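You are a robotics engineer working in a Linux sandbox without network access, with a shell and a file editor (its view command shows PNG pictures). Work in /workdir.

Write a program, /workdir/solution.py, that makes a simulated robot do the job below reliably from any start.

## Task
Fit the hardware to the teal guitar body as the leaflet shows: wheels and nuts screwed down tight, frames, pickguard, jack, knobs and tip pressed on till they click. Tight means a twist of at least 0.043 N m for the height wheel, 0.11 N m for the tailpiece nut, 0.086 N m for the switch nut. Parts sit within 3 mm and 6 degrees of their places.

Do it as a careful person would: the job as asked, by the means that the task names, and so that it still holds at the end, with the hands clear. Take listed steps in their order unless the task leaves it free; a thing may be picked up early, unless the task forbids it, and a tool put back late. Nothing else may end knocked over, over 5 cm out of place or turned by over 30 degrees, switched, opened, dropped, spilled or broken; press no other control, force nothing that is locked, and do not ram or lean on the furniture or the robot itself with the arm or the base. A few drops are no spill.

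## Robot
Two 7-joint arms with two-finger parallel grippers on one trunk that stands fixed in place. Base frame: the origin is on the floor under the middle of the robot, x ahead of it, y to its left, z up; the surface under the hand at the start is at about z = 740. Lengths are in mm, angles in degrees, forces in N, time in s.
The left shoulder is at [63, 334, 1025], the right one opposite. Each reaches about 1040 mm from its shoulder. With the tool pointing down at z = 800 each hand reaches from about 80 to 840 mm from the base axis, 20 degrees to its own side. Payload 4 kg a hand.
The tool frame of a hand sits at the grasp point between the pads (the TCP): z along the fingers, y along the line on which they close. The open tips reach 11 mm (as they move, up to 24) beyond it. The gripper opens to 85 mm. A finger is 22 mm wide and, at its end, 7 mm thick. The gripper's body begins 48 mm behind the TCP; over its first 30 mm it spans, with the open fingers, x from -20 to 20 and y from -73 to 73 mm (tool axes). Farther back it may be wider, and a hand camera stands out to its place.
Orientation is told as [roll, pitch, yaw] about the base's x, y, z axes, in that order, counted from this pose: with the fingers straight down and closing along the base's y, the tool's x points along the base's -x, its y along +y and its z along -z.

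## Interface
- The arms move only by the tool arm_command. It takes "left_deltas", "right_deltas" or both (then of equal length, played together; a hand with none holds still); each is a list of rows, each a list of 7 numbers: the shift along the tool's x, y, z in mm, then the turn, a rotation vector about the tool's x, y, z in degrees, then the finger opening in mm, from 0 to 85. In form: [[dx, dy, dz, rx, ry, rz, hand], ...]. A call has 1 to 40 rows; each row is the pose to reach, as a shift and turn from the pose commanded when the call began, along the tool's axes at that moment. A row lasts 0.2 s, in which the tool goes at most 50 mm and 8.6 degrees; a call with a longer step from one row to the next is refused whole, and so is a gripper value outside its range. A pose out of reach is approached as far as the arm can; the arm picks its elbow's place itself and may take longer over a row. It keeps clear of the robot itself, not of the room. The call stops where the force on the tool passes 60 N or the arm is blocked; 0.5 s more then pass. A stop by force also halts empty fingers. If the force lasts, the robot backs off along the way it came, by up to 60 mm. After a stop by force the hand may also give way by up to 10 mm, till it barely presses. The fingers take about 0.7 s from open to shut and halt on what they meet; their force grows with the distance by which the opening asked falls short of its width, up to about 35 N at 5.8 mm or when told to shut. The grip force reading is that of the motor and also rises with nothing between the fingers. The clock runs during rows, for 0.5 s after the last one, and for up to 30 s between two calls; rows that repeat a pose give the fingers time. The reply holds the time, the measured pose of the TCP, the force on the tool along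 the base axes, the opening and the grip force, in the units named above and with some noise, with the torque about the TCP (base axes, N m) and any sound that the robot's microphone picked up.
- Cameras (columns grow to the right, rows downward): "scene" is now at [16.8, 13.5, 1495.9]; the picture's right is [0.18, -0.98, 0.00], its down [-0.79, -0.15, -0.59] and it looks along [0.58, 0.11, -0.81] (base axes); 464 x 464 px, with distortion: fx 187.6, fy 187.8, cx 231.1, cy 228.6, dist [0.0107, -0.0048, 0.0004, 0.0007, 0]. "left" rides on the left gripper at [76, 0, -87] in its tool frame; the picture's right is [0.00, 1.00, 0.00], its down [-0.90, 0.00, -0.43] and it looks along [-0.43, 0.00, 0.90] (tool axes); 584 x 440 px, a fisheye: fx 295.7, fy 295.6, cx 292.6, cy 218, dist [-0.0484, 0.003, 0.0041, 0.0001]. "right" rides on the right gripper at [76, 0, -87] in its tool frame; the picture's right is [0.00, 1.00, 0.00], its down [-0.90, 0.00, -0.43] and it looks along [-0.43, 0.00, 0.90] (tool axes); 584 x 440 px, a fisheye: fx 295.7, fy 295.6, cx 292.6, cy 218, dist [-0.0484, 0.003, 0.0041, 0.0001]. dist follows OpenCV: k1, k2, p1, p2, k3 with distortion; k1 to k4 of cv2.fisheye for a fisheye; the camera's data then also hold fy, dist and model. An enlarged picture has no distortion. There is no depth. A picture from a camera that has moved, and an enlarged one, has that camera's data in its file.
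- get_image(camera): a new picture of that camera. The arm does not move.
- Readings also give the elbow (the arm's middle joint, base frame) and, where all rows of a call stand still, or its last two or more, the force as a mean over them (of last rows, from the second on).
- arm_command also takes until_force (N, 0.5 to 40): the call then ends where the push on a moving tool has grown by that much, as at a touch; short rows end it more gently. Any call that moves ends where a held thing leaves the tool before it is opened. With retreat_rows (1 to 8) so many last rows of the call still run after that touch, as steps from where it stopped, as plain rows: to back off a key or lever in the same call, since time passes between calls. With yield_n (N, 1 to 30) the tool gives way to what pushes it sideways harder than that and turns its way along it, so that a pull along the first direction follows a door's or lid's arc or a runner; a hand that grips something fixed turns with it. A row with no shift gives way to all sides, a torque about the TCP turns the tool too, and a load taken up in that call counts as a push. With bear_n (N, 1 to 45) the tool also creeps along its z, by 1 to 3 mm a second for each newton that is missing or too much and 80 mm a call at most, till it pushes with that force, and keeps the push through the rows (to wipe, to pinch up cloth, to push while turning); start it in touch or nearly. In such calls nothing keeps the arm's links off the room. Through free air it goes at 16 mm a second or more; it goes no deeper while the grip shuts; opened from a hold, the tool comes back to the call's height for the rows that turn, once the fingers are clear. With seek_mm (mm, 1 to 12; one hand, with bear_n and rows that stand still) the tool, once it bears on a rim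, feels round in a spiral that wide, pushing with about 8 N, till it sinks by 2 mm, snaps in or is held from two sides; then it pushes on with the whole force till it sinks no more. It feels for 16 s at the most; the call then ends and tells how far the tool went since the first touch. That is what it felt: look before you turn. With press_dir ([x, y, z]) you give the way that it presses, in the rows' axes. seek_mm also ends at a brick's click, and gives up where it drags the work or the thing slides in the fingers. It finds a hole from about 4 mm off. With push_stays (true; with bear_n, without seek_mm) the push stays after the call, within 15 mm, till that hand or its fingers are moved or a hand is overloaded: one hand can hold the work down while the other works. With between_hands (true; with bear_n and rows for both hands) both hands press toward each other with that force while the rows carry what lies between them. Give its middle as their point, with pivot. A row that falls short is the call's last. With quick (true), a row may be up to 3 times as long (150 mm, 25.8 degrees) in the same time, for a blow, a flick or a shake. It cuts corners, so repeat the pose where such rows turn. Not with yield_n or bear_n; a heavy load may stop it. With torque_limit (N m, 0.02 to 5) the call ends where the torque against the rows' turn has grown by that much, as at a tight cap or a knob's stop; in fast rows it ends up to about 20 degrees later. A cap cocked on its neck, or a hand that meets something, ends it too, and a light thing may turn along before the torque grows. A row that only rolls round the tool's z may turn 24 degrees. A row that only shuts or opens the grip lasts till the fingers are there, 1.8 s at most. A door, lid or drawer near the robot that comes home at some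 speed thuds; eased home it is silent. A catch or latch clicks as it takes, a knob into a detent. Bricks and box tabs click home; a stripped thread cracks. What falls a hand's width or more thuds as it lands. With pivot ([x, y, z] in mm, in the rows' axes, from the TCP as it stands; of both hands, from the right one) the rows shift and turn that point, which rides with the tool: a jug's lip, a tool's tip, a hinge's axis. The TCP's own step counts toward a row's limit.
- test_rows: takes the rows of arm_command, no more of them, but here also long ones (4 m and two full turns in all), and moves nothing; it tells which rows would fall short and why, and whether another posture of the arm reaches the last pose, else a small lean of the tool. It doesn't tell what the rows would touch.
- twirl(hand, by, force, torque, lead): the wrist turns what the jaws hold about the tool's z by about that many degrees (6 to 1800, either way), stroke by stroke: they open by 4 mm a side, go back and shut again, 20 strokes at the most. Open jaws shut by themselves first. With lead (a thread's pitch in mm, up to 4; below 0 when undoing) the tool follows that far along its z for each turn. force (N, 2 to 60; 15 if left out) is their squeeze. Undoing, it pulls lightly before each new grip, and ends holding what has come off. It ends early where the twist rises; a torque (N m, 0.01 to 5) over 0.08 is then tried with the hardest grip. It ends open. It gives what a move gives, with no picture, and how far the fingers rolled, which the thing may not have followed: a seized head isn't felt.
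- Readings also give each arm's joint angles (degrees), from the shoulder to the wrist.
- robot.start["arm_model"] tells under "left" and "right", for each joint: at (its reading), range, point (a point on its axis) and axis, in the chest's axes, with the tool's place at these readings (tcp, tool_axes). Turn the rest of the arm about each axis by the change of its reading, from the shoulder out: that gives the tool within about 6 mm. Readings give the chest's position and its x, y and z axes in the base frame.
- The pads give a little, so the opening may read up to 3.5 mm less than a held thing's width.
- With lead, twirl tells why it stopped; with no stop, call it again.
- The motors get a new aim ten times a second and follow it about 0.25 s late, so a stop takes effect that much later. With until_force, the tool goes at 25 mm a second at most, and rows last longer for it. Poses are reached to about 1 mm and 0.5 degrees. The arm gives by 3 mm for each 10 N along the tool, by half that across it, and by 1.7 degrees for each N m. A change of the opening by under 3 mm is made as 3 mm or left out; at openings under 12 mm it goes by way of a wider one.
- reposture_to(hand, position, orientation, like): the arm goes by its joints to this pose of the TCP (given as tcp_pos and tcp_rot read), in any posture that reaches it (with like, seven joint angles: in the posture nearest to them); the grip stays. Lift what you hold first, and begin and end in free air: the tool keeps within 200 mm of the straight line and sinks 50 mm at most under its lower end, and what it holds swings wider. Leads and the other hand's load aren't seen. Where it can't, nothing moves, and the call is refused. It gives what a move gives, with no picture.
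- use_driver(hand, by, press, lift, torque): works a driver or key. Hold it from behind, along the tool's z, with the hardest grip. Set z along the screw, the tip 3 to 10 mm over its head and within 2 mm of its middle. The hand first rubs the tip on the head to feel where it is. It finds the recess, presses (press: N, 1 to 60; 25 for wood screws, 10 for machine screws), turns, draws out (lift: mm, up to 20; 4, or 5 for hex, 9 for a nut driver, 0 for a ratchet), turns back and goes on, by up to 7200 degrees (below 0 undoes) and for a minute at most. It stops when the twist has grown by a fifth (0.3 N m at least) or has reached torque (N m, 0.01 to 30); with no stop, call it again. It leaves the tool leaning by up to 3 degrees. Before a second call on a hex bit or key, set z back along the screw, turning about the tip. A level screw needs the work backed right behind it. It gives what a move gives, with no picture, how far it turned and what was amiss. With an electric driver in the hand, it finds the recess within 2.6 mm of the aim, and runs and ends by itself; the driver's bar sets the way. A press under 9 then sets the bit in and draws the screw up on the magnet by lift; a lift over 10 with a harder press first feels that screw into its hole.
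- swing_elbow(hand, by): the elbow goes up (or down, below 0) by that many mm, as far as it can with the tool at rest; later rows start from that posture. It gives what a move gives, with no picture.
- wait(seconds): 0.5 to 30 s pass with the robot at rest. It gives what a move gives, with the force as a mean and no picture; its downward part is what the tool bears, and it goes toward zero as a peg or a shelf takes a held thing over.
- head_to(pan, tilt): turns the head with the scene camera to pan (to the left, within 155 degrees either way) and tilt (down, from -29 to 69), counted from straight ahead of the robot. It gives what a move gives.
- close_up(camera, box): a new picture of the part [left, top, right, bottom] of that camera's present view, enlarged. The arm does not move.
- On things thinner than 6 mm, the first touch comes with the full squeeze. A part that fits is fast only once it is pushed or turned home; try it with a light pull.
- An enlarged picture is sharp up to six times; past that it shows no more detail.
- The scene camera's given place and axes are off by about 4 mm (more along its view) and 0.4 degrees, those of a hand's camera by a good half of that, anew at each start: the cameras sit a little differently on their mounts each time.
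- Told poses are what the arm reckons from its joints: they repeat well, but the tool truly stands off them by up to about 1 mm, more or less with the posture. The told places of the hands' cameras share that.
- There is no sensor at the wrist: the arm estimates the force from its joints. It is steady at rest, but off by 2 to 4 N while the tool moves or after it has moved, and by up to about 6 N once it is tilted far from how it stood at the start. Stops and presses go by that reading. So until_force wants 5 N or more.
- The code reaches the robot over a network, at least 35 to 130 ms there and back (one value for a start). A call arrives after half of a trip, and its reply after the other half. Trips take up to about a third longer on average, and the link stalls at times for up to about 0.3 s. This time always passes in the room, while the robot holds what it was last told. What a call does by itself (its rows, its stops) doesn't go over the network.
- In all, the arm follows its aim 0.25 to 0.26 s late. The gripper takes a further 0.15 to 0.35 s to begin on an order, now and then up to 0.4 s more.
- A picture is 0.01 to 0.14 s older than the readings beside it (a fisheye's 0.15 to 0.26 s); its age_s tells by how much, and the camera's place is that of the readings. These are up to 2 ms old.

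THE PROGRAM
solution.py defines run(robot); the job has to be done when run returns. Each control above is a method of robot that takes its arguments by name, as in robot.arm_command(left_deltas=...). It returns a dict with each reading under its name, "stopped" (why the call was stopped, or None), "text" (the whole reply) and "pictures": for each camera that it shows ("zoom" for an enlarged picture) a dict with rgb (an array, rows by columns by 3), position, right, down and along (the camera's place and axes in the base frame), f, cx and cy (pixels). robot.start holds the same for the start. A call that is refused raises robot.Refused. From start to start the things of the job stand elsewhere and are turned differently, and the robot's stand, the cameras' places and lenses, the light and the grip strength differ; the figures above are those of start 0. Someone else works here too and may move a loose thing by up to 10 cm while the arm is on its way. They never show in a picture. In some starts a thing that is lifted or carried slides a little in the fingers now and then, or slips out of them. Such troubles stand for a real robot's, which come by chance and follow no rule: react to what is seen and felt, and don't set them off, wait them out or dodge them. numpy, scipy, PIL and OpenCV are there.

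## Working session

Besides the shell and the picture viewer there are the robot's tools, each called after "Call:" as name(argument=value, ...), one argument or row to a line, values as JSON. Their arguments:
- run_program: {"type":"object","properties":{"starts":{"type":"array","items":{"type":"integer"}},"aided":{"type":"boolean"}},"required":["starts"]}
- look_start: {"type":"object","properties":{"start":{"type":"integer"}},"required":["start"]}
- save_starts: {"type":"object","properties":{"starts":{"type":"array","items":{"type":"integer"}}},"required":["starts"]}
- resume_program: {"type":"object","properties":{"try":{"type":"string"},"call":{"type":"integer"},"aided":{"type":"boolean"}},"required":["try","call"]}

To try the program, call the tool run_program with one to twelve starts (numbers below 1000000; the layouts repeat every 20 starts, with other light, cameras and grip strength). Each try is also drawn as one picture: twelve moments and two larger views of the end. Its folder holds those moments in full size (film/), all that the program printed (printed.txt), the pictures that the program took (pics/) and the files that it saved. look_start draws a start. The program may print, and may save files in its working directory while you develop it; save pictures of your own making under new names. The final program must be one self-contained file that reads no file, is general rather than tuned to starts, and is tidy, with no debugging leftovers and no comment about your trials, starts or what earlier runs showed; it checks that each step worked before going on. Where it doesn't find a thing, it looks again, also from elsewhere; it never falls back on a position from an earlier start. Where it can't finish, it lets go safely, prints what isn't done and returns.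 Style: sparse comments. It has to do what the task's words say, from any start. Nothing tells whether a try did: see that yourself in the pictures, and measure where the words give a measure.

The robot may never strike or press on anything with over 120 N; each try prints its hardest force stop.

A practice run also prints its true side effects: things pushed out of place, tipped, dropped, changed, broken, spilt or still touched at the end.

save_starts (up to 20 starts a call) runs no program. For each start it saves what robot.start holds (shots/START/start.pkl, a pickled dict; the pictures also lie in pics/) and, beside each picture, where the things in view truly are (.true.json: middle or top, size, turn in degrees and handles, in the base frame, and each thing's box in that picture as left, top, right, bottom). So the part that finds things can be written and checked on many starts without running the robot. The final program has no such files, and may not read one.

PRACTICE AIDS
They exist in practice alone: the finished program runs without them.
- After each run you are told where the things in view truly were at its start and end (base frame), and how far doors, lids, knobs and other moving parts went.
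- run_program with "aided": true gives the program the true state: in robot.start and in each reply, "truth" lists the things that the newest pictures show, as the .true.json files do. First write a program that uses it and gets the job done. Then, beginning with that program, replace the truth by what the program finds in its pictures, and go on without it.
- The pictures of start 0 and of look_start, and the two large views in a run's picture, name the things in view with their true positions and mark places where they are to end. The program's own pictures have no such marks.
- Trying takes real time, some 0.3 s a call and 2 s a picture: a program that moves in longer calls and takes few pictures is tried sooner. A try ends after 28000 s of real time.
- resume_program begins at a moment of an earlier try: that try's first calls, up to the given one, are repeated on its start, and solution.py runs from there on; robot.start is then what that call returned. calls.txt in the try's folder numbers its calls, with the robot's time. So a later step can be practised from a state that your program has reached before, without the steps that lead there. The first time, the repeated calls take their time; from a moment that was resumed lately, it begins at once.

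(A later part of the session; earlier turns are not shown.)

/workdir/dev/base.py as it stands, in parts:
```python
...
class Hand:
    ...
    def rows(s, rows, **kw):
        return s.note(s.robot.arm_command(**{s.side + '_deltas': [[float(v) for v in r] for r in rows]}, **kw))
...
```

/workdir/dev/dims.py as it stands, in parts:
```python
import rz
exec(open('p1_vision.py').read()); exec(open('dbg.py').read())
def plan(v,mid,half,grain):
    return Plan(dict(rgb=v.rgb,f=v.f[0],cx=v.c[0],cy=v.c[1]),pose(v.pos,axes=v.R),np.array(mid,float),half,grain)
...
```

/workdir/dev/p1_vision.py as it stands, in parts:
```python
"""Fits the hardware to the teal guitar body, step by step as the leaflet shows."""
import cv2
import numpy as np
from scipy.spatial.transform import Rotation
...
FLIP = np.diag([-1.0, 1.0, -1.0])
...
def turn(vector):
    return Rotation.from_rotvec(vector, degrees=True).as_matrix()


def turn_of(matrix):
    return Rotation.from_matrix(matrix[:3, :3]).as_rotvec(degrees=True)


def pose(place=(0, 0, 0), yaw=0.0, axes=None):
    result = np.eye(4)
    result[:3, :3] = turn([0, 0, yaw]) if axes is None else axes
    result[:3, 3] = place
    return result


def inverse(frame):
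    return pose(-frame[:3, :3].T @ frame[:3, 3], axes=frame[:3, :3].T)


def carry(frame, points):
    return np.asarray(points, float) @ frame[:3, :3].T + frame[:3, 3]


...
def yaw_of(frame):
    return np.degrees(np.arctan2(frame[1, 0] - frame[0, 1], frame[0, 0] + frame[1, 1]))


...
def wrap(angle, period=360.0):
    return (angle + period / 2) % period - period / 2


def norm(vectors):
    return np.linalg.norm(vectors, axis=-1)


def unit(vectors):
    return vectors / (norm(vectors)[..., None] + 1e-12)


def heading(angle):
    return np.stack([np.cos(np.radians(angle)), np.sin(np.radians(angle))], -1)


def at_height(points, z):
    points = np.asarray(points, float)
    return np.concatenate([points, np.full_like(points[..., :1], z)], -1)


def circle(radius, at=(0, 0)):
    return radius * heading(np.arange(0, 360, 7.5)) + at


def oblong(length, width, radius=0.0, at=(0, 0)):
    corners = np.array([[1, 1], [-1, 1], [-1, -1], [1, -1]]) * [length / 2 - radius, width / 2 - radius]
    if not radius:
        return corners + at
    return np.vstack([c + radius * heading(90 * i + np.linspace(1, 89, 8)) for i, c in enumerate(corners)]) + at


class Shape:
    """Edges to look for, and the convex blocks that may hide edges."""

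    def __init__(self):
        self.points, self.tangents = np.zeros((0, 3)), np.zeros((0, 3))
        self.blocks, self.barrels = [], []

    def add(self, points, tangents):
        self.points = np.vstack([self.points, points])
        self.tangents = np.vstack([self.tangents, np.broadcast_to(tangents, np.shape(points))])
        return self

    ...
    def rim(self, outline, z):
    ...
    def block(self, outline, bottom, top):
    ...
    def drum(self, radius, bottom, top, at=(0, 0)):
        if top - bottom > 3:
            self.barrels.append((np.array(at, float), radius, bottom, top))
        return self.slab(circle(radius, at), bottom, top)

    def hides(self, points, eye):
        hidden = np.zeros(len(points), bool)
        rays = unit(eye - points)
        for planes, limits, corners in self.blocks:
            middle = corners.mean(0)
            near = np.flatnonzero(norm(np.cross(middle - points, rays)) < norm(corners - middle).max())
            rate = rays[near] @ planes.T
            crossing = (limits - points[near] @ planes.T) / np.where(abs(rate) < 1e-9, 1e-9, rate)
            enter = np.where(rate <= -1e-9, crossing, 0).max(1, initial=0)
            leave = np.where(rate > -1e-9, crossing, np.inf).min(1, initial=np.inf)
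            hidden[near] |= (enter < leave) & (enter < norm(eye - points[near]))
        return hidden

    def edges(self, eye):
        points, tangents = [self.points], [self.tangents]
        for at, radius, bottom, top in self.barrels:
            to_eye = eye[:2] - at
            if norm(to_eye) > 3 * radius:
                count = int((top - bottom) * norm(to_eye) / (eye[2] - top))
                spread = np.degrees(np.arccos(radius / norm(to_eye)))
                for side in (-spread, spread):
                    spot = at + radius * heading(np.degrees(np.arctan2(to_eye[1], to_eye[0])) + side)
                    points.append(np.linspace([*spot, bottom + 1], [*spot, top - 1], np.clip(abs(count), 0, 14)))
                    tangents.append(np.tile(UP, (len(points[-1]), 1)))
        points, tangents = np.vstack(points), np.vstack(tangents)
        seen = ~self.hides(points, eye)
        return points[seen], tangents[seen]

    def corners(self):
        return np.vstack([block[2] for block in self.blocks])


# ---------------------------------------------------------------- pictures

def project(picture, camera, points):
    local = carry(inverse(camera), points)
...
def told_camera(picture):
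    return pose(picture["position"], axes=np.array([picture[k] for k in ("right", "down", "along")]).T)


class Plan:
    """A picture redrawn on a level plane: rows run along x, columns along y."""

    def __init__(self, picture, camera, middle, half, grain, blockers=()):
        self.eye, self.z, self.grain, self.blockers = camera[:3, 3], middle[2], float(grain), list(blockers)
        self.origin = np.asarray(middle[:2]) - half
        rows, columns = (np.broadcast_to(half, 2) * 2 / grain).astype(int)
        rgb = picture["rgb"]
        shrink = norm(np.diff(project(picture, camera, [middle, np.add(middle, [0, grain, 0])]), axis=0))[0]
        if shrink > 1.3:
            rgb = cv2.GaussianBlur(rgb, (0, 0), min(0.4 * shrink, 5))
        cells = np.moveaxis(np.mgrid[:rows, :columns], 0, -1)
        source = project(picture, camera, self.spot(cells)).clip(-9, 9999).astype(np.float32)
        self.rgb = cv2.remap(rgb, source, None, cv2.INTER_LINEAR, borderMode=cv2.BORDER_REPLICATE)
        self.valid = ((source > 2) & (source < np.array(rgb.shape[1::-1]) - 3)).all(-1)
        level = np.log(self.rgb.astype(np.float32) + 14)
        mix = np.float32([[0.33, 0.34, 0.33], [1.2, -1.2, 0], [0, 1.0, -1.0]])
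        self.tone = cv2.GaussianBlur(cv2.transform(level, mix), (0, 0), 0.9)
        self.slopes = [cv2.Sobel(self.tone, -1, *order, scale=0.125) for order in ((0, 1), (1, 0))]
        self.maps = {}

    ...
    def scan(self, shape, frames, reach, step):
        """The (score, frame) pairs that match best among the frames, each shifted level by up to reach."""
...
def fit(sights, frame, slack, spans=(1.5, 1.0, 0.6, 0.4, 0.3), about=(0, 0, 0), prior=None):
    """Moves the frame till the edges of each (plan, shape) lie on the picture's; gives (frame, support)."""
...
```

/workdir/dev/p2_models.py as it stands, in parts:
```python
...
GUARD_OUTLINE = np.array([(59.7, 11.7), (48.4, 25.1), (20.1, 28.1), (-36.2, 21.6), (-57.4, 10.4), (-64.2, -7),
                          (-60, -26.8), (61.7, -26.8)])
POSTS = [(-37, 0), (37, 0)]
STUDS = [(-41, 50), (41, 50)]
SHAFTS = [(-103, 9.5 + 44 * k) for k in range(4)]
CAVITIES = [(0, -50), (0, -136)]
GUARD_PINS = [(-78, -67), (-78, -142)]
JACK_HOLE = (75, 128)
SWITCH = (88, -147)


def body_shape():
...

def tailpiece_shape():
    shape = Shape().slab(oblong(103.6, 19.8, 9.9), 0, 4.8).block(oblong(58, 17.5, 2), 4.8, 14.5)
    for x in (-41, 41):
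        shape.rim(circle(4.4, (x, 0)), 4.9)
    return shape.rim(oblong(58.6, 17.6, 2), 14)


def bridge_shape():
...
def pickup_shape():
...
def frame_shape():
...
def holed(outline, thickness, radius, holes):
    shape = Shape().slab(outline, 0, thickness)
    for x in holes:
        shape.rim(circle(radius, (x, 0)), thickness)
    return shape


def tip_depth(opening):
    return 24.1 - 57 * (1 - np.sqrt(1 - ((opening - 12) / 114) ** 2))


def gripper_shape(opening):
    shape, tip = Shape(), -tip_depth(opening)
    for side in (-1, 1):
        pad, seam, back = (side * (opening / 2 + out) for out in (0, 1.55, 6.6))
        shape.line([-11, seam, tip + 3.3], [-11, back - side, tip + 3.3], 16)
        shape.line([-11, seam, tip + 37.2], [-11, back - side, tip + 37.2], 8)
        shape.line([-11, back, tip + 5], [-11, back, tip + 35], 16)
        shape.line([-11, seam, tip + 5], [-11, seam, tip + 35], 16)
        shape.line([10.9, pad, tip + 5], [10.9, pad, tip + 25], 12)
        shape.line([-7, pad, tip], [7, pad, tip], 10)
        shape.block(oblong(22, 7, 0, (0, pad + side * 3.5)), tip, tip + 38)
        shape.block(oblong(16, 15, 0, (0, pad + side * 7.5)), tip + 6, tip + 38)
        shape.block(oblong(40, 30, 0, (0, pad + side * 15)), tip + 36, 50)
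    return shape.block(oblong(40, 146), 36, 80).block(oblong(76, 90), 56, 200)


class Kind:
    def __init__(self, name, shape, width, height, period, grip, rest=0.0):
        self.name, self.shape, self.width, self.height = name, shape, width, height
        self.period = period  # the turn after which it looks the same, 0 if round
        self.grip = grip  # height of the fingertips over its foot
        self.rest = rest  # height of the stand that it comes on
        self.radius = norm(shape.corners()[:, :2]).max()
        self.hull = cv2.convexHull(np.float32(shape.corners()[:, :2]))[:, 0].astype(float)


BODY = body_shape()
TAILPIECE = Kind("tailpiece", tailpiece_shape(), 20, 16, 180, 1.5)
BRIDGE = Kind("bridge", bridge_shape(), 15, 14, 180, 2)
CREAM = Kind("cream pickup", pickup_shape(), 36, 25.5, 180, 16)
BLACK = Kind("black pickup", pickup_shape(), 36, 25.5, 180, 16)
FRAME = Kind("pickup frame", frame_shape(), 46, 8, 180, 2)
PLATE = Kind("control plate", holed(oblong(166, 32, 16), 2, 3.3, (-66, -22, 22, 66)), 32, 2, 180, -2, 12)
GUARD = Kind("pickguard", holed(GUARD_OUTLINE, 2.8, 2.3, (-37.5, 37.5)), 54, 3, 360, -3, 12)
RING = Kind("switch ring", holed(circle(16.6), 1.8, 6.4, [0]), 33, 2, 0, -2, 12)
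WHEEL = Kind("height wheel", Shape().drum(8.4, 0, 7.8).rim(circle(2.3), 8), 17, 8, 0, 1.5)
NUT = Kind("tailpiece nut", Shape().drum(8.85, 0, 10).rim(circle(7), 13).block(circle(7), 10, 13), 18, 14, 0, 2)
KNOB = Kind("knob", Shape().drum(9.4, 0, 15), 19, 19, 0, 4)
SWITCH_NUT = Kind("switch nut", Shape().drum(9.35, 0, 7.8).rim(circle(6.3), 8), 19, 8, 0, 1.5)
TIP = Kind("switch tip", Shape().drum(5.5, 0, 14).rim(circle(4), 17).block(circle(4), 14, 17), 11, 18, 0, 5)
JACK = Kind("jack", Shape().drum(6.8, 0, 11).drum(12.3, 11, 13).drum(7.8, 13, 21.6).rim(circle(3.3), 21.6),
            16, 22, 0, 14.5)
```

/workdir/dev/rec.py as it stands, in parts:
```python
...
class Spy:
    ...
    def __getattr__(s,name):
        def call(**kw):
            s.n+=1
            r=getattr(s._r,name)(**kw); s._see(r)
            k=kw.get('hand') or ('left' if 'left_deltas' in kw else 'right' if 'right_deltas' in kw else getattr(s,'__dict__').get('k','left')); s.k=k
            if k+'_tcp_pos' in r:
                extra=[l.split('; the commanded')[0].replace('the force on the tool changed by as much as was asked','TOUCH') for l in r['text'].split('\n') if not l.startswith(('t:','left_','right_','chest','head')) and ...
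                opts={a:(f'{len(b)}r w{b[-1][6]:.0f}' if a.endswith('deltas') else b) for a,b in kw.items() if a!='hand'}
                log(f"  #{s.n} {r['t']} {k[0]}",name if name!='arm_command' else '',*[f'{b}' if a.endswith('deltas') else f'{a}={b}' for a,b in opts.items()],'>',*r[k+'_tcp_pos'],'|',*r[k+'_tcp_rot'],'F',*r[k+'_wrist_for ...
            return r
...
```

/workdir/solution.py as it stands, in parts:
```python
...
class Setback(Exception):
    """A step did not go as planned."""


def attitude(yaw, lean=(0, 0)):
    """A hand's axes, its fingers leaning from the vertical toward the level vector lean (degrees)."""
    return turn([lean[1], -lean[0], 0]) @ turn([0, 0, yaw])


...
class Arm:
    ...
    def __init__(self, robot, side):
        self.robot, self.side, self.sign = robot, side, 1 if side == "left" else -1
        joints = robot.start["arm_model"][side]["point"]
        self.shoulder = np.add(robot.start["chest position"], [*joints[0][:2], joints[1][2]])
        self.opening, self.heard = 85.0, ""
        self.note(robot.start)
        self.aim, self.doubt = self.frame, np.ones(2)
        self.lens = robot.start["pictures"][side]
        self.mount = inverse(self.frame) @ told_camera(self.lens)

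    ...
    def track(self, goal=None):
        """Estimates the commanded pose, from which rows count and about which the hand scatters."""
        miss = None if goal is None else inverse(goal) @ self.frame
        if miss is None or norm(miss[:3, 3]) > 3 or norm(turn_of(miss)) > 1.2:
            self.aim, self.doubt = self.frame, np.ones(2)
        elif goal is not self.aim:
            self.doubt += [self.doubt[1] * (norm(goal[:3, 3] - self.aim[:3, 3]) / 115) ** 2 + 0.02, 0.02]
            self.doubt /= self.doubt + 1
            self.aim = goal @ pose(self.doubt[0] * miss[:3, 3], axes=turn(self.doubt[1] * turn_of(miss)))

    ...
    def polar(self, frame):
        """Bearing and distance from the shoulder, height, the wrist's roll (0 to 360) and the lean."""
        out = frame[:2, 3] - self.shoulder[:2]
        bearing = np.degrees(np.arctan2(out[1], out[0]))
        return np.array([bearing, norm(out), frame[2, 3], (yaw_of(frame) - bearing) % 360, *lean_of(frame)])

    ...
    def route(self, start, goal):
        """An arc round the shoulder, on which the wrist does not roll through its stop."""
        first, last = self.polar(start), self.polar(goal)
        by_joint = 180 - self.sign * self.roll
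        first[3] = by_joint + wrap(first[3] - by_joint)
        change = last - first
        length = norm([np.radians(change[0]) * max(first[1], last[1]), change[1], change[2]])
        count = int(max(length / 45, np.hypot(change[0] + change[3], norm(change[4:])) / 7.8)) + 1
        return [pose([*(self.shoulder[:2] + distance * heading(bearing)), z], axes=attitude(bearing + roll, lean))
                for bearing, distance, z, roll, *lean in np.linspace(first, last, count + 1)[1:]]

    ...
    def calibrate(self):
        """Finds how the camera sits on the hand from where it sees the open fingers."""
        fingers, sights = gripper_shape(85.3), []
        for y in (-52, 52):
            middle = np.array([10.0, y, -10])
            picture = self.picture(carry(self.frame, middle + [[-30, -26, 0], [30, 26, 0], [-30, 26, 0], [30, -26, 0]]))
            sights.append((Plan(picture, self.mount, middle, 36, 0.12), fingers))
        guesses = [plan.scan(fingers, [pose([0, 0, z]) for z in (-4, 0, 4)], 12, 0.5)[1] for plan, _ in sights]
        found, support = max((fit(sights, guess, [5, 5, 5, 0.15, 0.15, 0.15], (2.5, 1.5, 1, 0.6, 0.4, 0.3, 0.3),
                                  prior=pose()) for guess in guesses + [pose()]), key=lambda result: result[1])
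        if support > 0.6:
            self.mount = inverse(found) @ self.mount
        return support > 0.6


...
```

```bash
cd /workdir/dev; python - <<'EOF'
s=open('p1_vision.py').read()
s=s.replace('''    def hides(self, points, eye):''','''    def join(self, other, frame):
        axes, place = frame[:3, :3], frame[:3, 3]
        self.blocks += [(planes @ axes.T, limits + planes @ axes.T @ place, carry(frame, corners))
                        for planes, limits, corners in other.blocks]
        self.barrels += [(carry(frame, [*at, 0])[:2], radius, bottom + place[2], top + place[2])
                         for at, radius, bottom, top in other.barrels]
        return self.add(carry(frame, other.points), other.tangents @ axes.T)

    def hides(self, points, eye):''')
s=s.replace('''class Shape:''','''def depth_in(outline, point):
    return cv2.pointPolygonTest(np.float32(outline), (float(point[0]), float(point[1])), True)


def grid(xs, ys):
    return np.array([(x, y) for x in xs for y in ys], float)


def spread(outline, gap):
    """Points along an outline and all over its inside."""
    inner = grid(*map(np.arange, outline.min(0), outline.max(0), (gap, gap)))
    sides = [np.linspace(a, b, int(norm(b - a) / gap) + 1, False) for a, b in zip(outline, np.roll(outline, -1, 0))]
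    return np.vstack([*sides, inner[[depth_in(outline, point) > 0 for point in inner]]])


class Shape:''')
s=s.replace("spread = np.degrees(np.arccos(radius / norm(to_eye)))\n                for side in (-spread, spread):","angle = np.degrees(np.arccos(radius / norm(to_eye)))\n                for side in (-angle, angle):")
s=s.replace('''        return np.vstack([block[2] for block in self.blocks])
''','''        return np.vstack([block[2] for block in self.blocks])

    def skin(self):
        tops = [block[2][len(block[2]) // 2:] for block in self.blocks]
        return np.vstack([self.corners(), *(at_height(spread(top[:, :2], 5), top[0, 2]) for top in tops)])
''')
open('p1_vision.py','w').write(s)

s=open('p2_models.py').read()
s=s.replace('''def tailpiece_shape():''','''def leaflet_shape():
    sheet = Shape().rim(oblong(297, 420, 0, (148.5, 0)), 0)
    for x in (93.5, 180, 266):
        sheet.line([x, -195, 0], [x, 195, 0], 30)
    for y in (-99, 0, 99):
        sheet.line([10, y, 0], [262, y, 0], 24)
    return Shape().join(sheet, LEAFLET_SLOPE)


def tailpiece_shape():''')
s=s.replace('''SWITCH = (88, -147)
''','''SWITCH = (88, -147)
LEAFLET_SLOPE = pose([0, 0, 8], axes=turn([0, -60, 0]))
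''')
s=s.replace("return shape.block(oblong(40, 146), 36, 80).block(oblong(76, 90), 56, 200)","return shape.block(oblong(36, 140), 52, 80)")
s=s[:s.index('class Kind:')]+'''class Kind:
    def __init__(self, name, shape, width, height, period, grip, stand=0.0, holds=(), tint=None, match=0.55):
        self.name, self.shape, self.width, self.height = name, shape, width, height
        self.period = period  # the turn after which it looks the same, 0 if round
        self.grip = grip  # height of the fingertips over its foot
        self.stand = stand  # height of the stand that it comes on
        self.holds = holds or [(0, 0, width)]  # place along it, turn of the hand, width
        self.tint = tint or (lambda light, red, yellow: True)
        self.match = match
        self.skin = shape.skin()
        self.radius = norm(self.skin[:, :2]).max()
        self.hull = cv2.convexHull(np.float32(self.skin[:, :2]))[:, 0].astype(float)


class Site:
    """Where a part goes. Its foot passes the height entry, slides on to caught and ends at seat."""

    def __init__(self, kind, at, entry, caught, seat, yaw=0, clicks=False, pitch=0.0, twist=0.0):
        self.kind, self.at, self.yaw = kind, at, yaw
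        self.entry, self.caught, self.seat = entry, caught, seat
        self.clicks, self.pitch, self.twist = clicks, pitch, twist

    def frame(self, height):
        return pose([*self.at, height], self.yaw)


def chrome(light, red, yellow):
    return yellow < 0.55


TAILPIECE = Kind("tailpiece", tailpiece_shape(), 20, 16, 180, 1.5, match=0.45)
BRIDGE = Kind("bridge", bridge_shape(), 15, 14, 180, 2, match=0.42)
CREAM = Kind("cream pickup", pickup_shape(), 36, 25.5, 180, 15, holds=[(0, 0, 36), (0, 90, 68)],
             tint=lambda light, red, yellow: light > 4.7, match=0.4)
BLACK = Kind("black pickup", CREAM.shape, 36, 25.5, 180, 15, holds=CREAM.holds,
             tint=lambda light, red, yellow: light <= 4.7, match=0.4)
FRAME = Kind("pickup frame", frame_shape(), 46, 8, 180, 2, holds=[(0, 0, 46), (-39.7, 90, 10), (39.7, 90, 10)],
             match=0.5)
PLATE = Kind("control plate", holed(oblong(166, 32, 16), 2, 3.3, (-66, -22, 22, 66)), 32, 2, 180, -2, 12)
GUARD = Kind("pickguard", holed(GUARD_OUTLINE, 2.8, 2.3, (-37.5, 37.5)), 54, 3, 360, -3, 12, [(10, 0, 55)])
RING = Kind("switch ring", holed(circle(16.6), 1.8, 6.4, [0]), 33, 2, 0, -2, 12)
WHEEL = Kind("height wheel", Shape().drum(8.4, 0, 7.8).rim(circle(2.3), 8), 17, 8, 0, 1.5)
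NUT = Kind("tailpiece nut", Shape().drum(8.85, 0, 10).rim(circle(7), 13).block(circle(7), 10, 13), 18, 14, 0, 2,
           tint=chrome, match=0.4)
KNOB = Kind("knob", Shape().drum(9.4, 0, 15).block(circle(5), 15, 18.5), 19, 19, 0, 4,
            tint=lambda light, red, yellow: yellow > 0.55)
SWITCH_NUT = Kind("switch nut", Shape().drum(9.35, 0, 7.8).rim(circle(6.3), 8), 19, 8, 0, 1.5, tint=chrome, match=0.5)
TIP = Kind("switch tip", Shape().drum(5.5, 0, 14).rim(circle(4), 17).block(circle(4), 14, 17), 11, 18, 0, 5,
           tint=lambda light, red, yellow: red > 0.52 and yellow > 0.6, match=0.5)
JACK = Kind("jack", Shape().drum(6.8, 0, 11).drum(12.3, 11, 13).drum(7.8, 13, 21.6).rim(circle(3.3), 21.6),
            16, 22, 0, 15, tint=chrome, match=0.45)

PLAN = [
    Site(TAILPIECE, (0, 50), 19, 3, 3),
    *(Site(WHEEL, at, 25, 4.2, 2, pitch=0.7, twist=0.043) for at in POSTS),
    Site(BRIDGE, (0, 0), 25, 10, 10),
    *(Site(NUT, at, 19, 16.5, 8, pitch=1.25, twist=0.11) for at in STUDS),
    Site(CREAM, CAVITIES[0], 0, -12, -12),
    Site(BLACK, CAVITIES[1], 0, -12, -12),
    Site(GUARD, np.mean(GUARD_PINS, 0), 11, 7.5, 6, yaw=90, clicks=True),
    *(Site(FRAME, at, 13.5, 1.6, 0, clicks=True) for at in CAVITIES),
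    Site(JACK, JACK_HOLE, 0, -9, -11, clicks=True),
    Site(PLATE, np.mean(SHAFTS, 0), 14, 3, 0, yaw=90),
    *(Site(KNOB, at, 14, 4.2, 3, clicks=True) for at in SHAFTS),
    Site(RING, SWITCH, 24, 3, 0),
    Site(SWITCH_NUT, SWITCH, 24, 7.8, 2, pitch=1.0, twist=0.086),
    Site(TIP, SWITCH, 24, 14, 12, clicks=True),
]
KINDS = list(dict.fromkeys(site.kind for site in PLAN))


'''
s=s.replace('PLAN','STEPS')
open('p2_models.py','w').write(s)
EOF
cat > p3_arm.py <<'EOF'
# ---------------------------------------------------------------- the arms

class Setback(Exception):
    """A step did not go as planned."""


def attitude(yaw, lean=(0, 0)):
    """A hand's axes, its fingers leaning from the vertical toward the level vector lean (degrees)."""
    return turn([lean[1], -lean[0], 0]) @ turn([0, 0, yaw])


def lean_of(frame):
    vector = turn_of(frame[:3, :3] @ turn([0, 0, -yaw_of(frame)]))
    return np.array([-vector[1], vector[0]])


def between(start, goal, step=40.0, angle=7.0):
    shift, spin = goal[:3, 3] - start[:3, 3], turn_of(inverse(start) @ goal)
    count = int(max(norm(shift) / step, norm(spin) / angle)) + 1
    return [pose(start[:3, 3] + shift * k / count, axes=start[:3, :3] @ turn(spin * k / count))
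            for k in range(1, count + 1)]


def hand_boxes(shut, wide):
    """The room that a hand needs as it shuts: spans along x and |y|, and the lowest z."""
    tip, inner, outer = -tip_depth(shut), shut / 2, wide / 2
    return [(-11, 11, inner, outer + 7, tip), (-8, 8, inner, outer + 15, tip + 6), (-20, 20, 0, outer + 32, tip + 36),
            (-20, 20, 0, 73, 36), (-48, 48, 0, 48, 56), (-105, 0, 0, 28, 60)]


def clearance(frame, boxes, points):
    x, y, z = carry(inverse(frame), points).T
    return min(np.max([x0 - x, x - x1, y0 - abs(y), abs(y) - y1, z0 - z], 0).min(initial=99)
               for x0, x1, y0, y1, z0 in boxes)


class Arm:
    UPPER_ARM, FOREARM, WRIST = 421.0, 314.0, 310.0

    def __init__(self, robot, side):
        self.robot, self.side, self.sign = robot, side, 1 if side == "left" else -1
        joints = robot.start["arm_model"][side]["point"]
        self.shoulder = np.add(robot.start["chest position"], [*joints[0][:2], joints[1][2]])
        self.home = pose(self.shoulder + [90, self.sign * 450, -40], self.sign * 79 + 180)
        self.opening, self.heard = 85.0, []
        self.load = None  # the held part, placed in the hand's frame
        self.note(robot.start)
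        self.track()
        self.lens = robot.start["pictures"][side]
        self.mount = inverse(self.frame) @ told_camera(self.lens)

    def note(self, reply):
        read = {key[len(self.side) + 1:]: value for key, value in reply.items() if key.startswith(self.side + "_")}
        self.frame = pose(read["tcp_pos"], axes=Rotation.from_euler("xyz", read["tcp_rot"], degrees=True).as_matrix())
        self.width, self.twist, self.roll = read["gripper_width"], read["moment"][2], read["joint angles"][6]
        for line in reply["text"].splitlines():
            if line.startswith("heard"):
                self.heard += re.findall("snap|click|pop|crack|thud", line)
        return reply

    def track(self, goal=None):
        """Estimates the commanded pose, from which rows count and about which the hand scatters."""
        miss = None if goal is None else inverse(goal) @ self.frame
        if miss is None or norm(miss[:3, 3]) > 3 or norm(turn_of(miss)) > 1.2:
            self.aim, self.doubt = self.frame, np.ones(2)
        elif goal is not self.aim:
            self.doubt += [self.doubt[1] * (norm(goal[:3, 3] - self.aim[:3, 3]) / 115) ** 2 + 0.02, 0.02]
            self.doubt /= self.doubt + 1
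            self.aim = goal @ pose(self.doubt[0] * miss[:3, 3], axes=turn(self.doubt[1] * turn_of(miss)))

    def command(self, rows, goal, **options):
        self.opening = rows[-1][6]
        reply = self.note(self.robot.arm_command(**{self.side + "_deltas": np.array(rows, float).tolist()}, **options))
        self.track(None if reply["stopped"] else goal)
        return reply["stopped"]

    def send(self, frames, opening=None, **options):
        opening = self.opening if opening is None else np.clip(opening, 0, 85)
        steps = [inverse(self.aim) @ frame for frame in frames]
        return self.command([[*FLIP @ step[:3, 3], *FLIP @ turn_of(step), opening] for step in steps], frames[-1],
                            **options)

    def follow(self, frames, opening=None):
        while frames:
            turned = np.cumsum([norm(turn_of(inverse(a) @ b)) for a, b in zip([self.aim] + frames, frames)])
            count = min(37, np.searchsorted(turned, 160))
            stopped = self.send(between(self.aim, frames[0], 48, 8.4)[:-1] + frames[:count], opening)
            if stopped or norm(self.frame[:3, 3] - frames[count - 1][:3, 3]) > 12:
                raise Setback(f"the {self.side} arm fell short: {stopped or 'out of reach'}")
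            frames = frames[count:]

    def move(self, goal, opening=None, step=40.0):
        self.follow(between(self.aim, goal, step) + [goal], opening)

    def feel(self, goal, force, step):
        """Moves toward the goal till it touches something; tells whether it did."""
        frames = between(self.aim, goal, step)
        return any(self.send(frames[n:n + 40], until_force=force) for n in range(0, len(frames), 40))

    def fingers(self, opening):
        self.send([self.aim] * 2, opening)

    def polar(self, frame):
        """Bearing and distance from the shoulder, height, the wrist's roll (0 to 360) and the lean."""
        out = frame[:2, 3] - self.shoulder[:2]
        bearing = np.degrees(np.arctan2(out[1], out[0]))
        return np.array([bearing, norm(out), frame[2, 3], (yaw_of(frame) - bearing) % 360, *lean_of(frame)])

    def outward(self, place):
        return unit(np.asarray(place[:2]) - self.shoulder[:2])

    def strain(self, frame):
        return abs(self.polar(frame)[3] - 180)

    def reaches(self, frame):
        wrist = carry(frame, [0, 0, self.WRIST]) - self.shoulder
        stretch = norm(wrist)
        if not 265 < stretch < 722 or self.strain(frame) > 150:
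            return False
        slope = np.arcsin(wrist[2] / stretch) - np.arccos(
            (stretch ** 2 + self.FOREARM ** 2 - self.UPPER_ARM ** 2) / (2 * stretch * self.FOREARM))
        return np.r_[np.cos(slope) * unit(wrist[:2]), np.sin(slope)] @ frame[:3, 2] < np.sin(np.radians(24))

    def route(self, start, goal):
        """An arc round the shoulder, on which the wrist does not roll through its stop."""
        first, last = self.polar(start), self.polar(goal)
        by_joint = 180 - self.sign * self.roll
        if self.strain(start) > 150:
            first[3] = by_joint + wrap(first[3] - by_joint)
        change = last - first
        length = norm([np.radians(change[0]) * max(first[1], last[1]), change[1], change[2]])
        count = int(max(length / 45, np.hypot(change[0] + change[3], norm(change[4:])) / 7.8)) + 1
        return [pose([*(self.shoulder[:2] + distance * heading(bearing)), z], axes=attitude(bearing + roll, lean))
                for bearing, distance, z, roll, *lean in np.linspace(first, last, count + 1)[1:]]

    def picture(self, points=None):
        if points is None:
            return self.robot.get_image(camera=self.side)["pictures"][self.side]
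        return enlarge(self.robot, self.side, self.lens, self.frame @ self.mount, points)

    def look(self, middle, half, grain, zoom=True, blockers=()):
        picture = self.picture(patch(middle, half) if zoom else None)
        return Plan(picture, self.frame @ self.mount, middle, half, grain,
                    [(gripper_shape(self.width), self.frame), *blockers])

    def calibrate(self):
        """Finds how the camera sits on the hand from where it sees the open fingers."""
        fingers, sights = gripper_shape(85.3), []
        for y in (-52, 52):
            middle = np.array([10.0, y, -10])
            picture = self.picture(carry(self.frame, patch(middle, (30, 26))))
            sights.append((Plan(picture, self.mount, middle, 36, 0.12), fingers))
        guesses = [plan.scan(fingers, [pose([0, 0, z]) for z in (-4, 0, 4)], 12, 0.5)[0][1] for plan, _ in sights]
        found, support = max((fit(sights, guess, [5, 5, 5, 0.15, 0.15, 0.15], (2.5, 1.5, 1, 0.6, 0.4, 0.3, 0.3),
                                  prior=pose()) for guess in guesses + [pose()]), key=lambda result: result[1])
        if support > 0.6:
            self.mount = inverse(found) @ self.mount
        return support > 0.6


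EOF
python - <<'EOF'
s=open('/workdir/dev/p1_vision.py').read()
s=s.replace('import cv2\n','import re\n\nimport cv2\n',1)
s=s.replace('''class Plan:''','''def patch(middle, half):
    return at_height(oblong(*np.broadcast_to(half, 2) * 2, 0, middle[:2]), middle[2])


def enlarge(robot, name, lens, camera, points):
    size = np.array(lens["rgb"].shape[1::-1])
    spots = project(lens, camera, points).clip(0, size)
    half = min(max(np.ptp(spots, axis=0).max() / 2, 44), size[1] / 2)
    middle = np.clip((spots.min(0) + spots.max(0)) / 2, half, size - half)
    box = [int(edge) for edge in (*(middle - half), *(middle + half))]
    return robot.close_up(camera=name, box=box)["pictures"]["zoom"]


class Plan:''')
s=s.replace("self.origin = np.asarray(middle[:2]) - half","self.origin = np.subtract(middle[:2], half)")
open('/workdir/dev/p1_vision.py','w').write(s)
EOF
```

```text
(no output)
```

```bash
cd /workdir; ls; ls dev runs; wc -l dev/*.py
```

```text
dev
pics
runs
shots
solution.py
start0
dev:
M_left.pkl
M_right.pkl
ba.py
ba2.py
base.py
bodies.pkl
bodyfind.py
cal0.pkl
dbg.py
dims.py
e1.py
e2.py
e3.py
e4.py
e5.py
e6.py
e7.py
e8.py
p1_vision.py
p2_models.py
p3_arm.py
rec.py
rz.py
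t.py
truth0.pkl

runs:
002_start1
003_start0
004_start0
005_start0
006_start0
007_start0
008_start0
009_start0
009_start1
009_start2
009_start3
010_start29
010_start49
010_start69
010_start9
011_start9
012_start29
012_start49
012_start69
012_start9
013_start29
013_start49
013_start69
013_start9
   35 dev/ba.py
   34 dev/ba2.py
  101 dev/base.py
   32 dev/bodyfind.py
   20 dev/dbg.py
   37 dev/dims.py
   14 dev/e1.py
   31 dev/e2.py
   38 dev/e3.py
   44 dev/e4.py
   92 dev/e5.py
   12 dev/e6.py
  115 dev/e7.py
  123 dev/e8.py
  345 dev/p1_vision.py
  184 dev/p2_models.py
  160 dev/p3_arm.py
   25 dev/rec.py
   55 dev/rz.py
   15 dev/t.py
 1512 total
```

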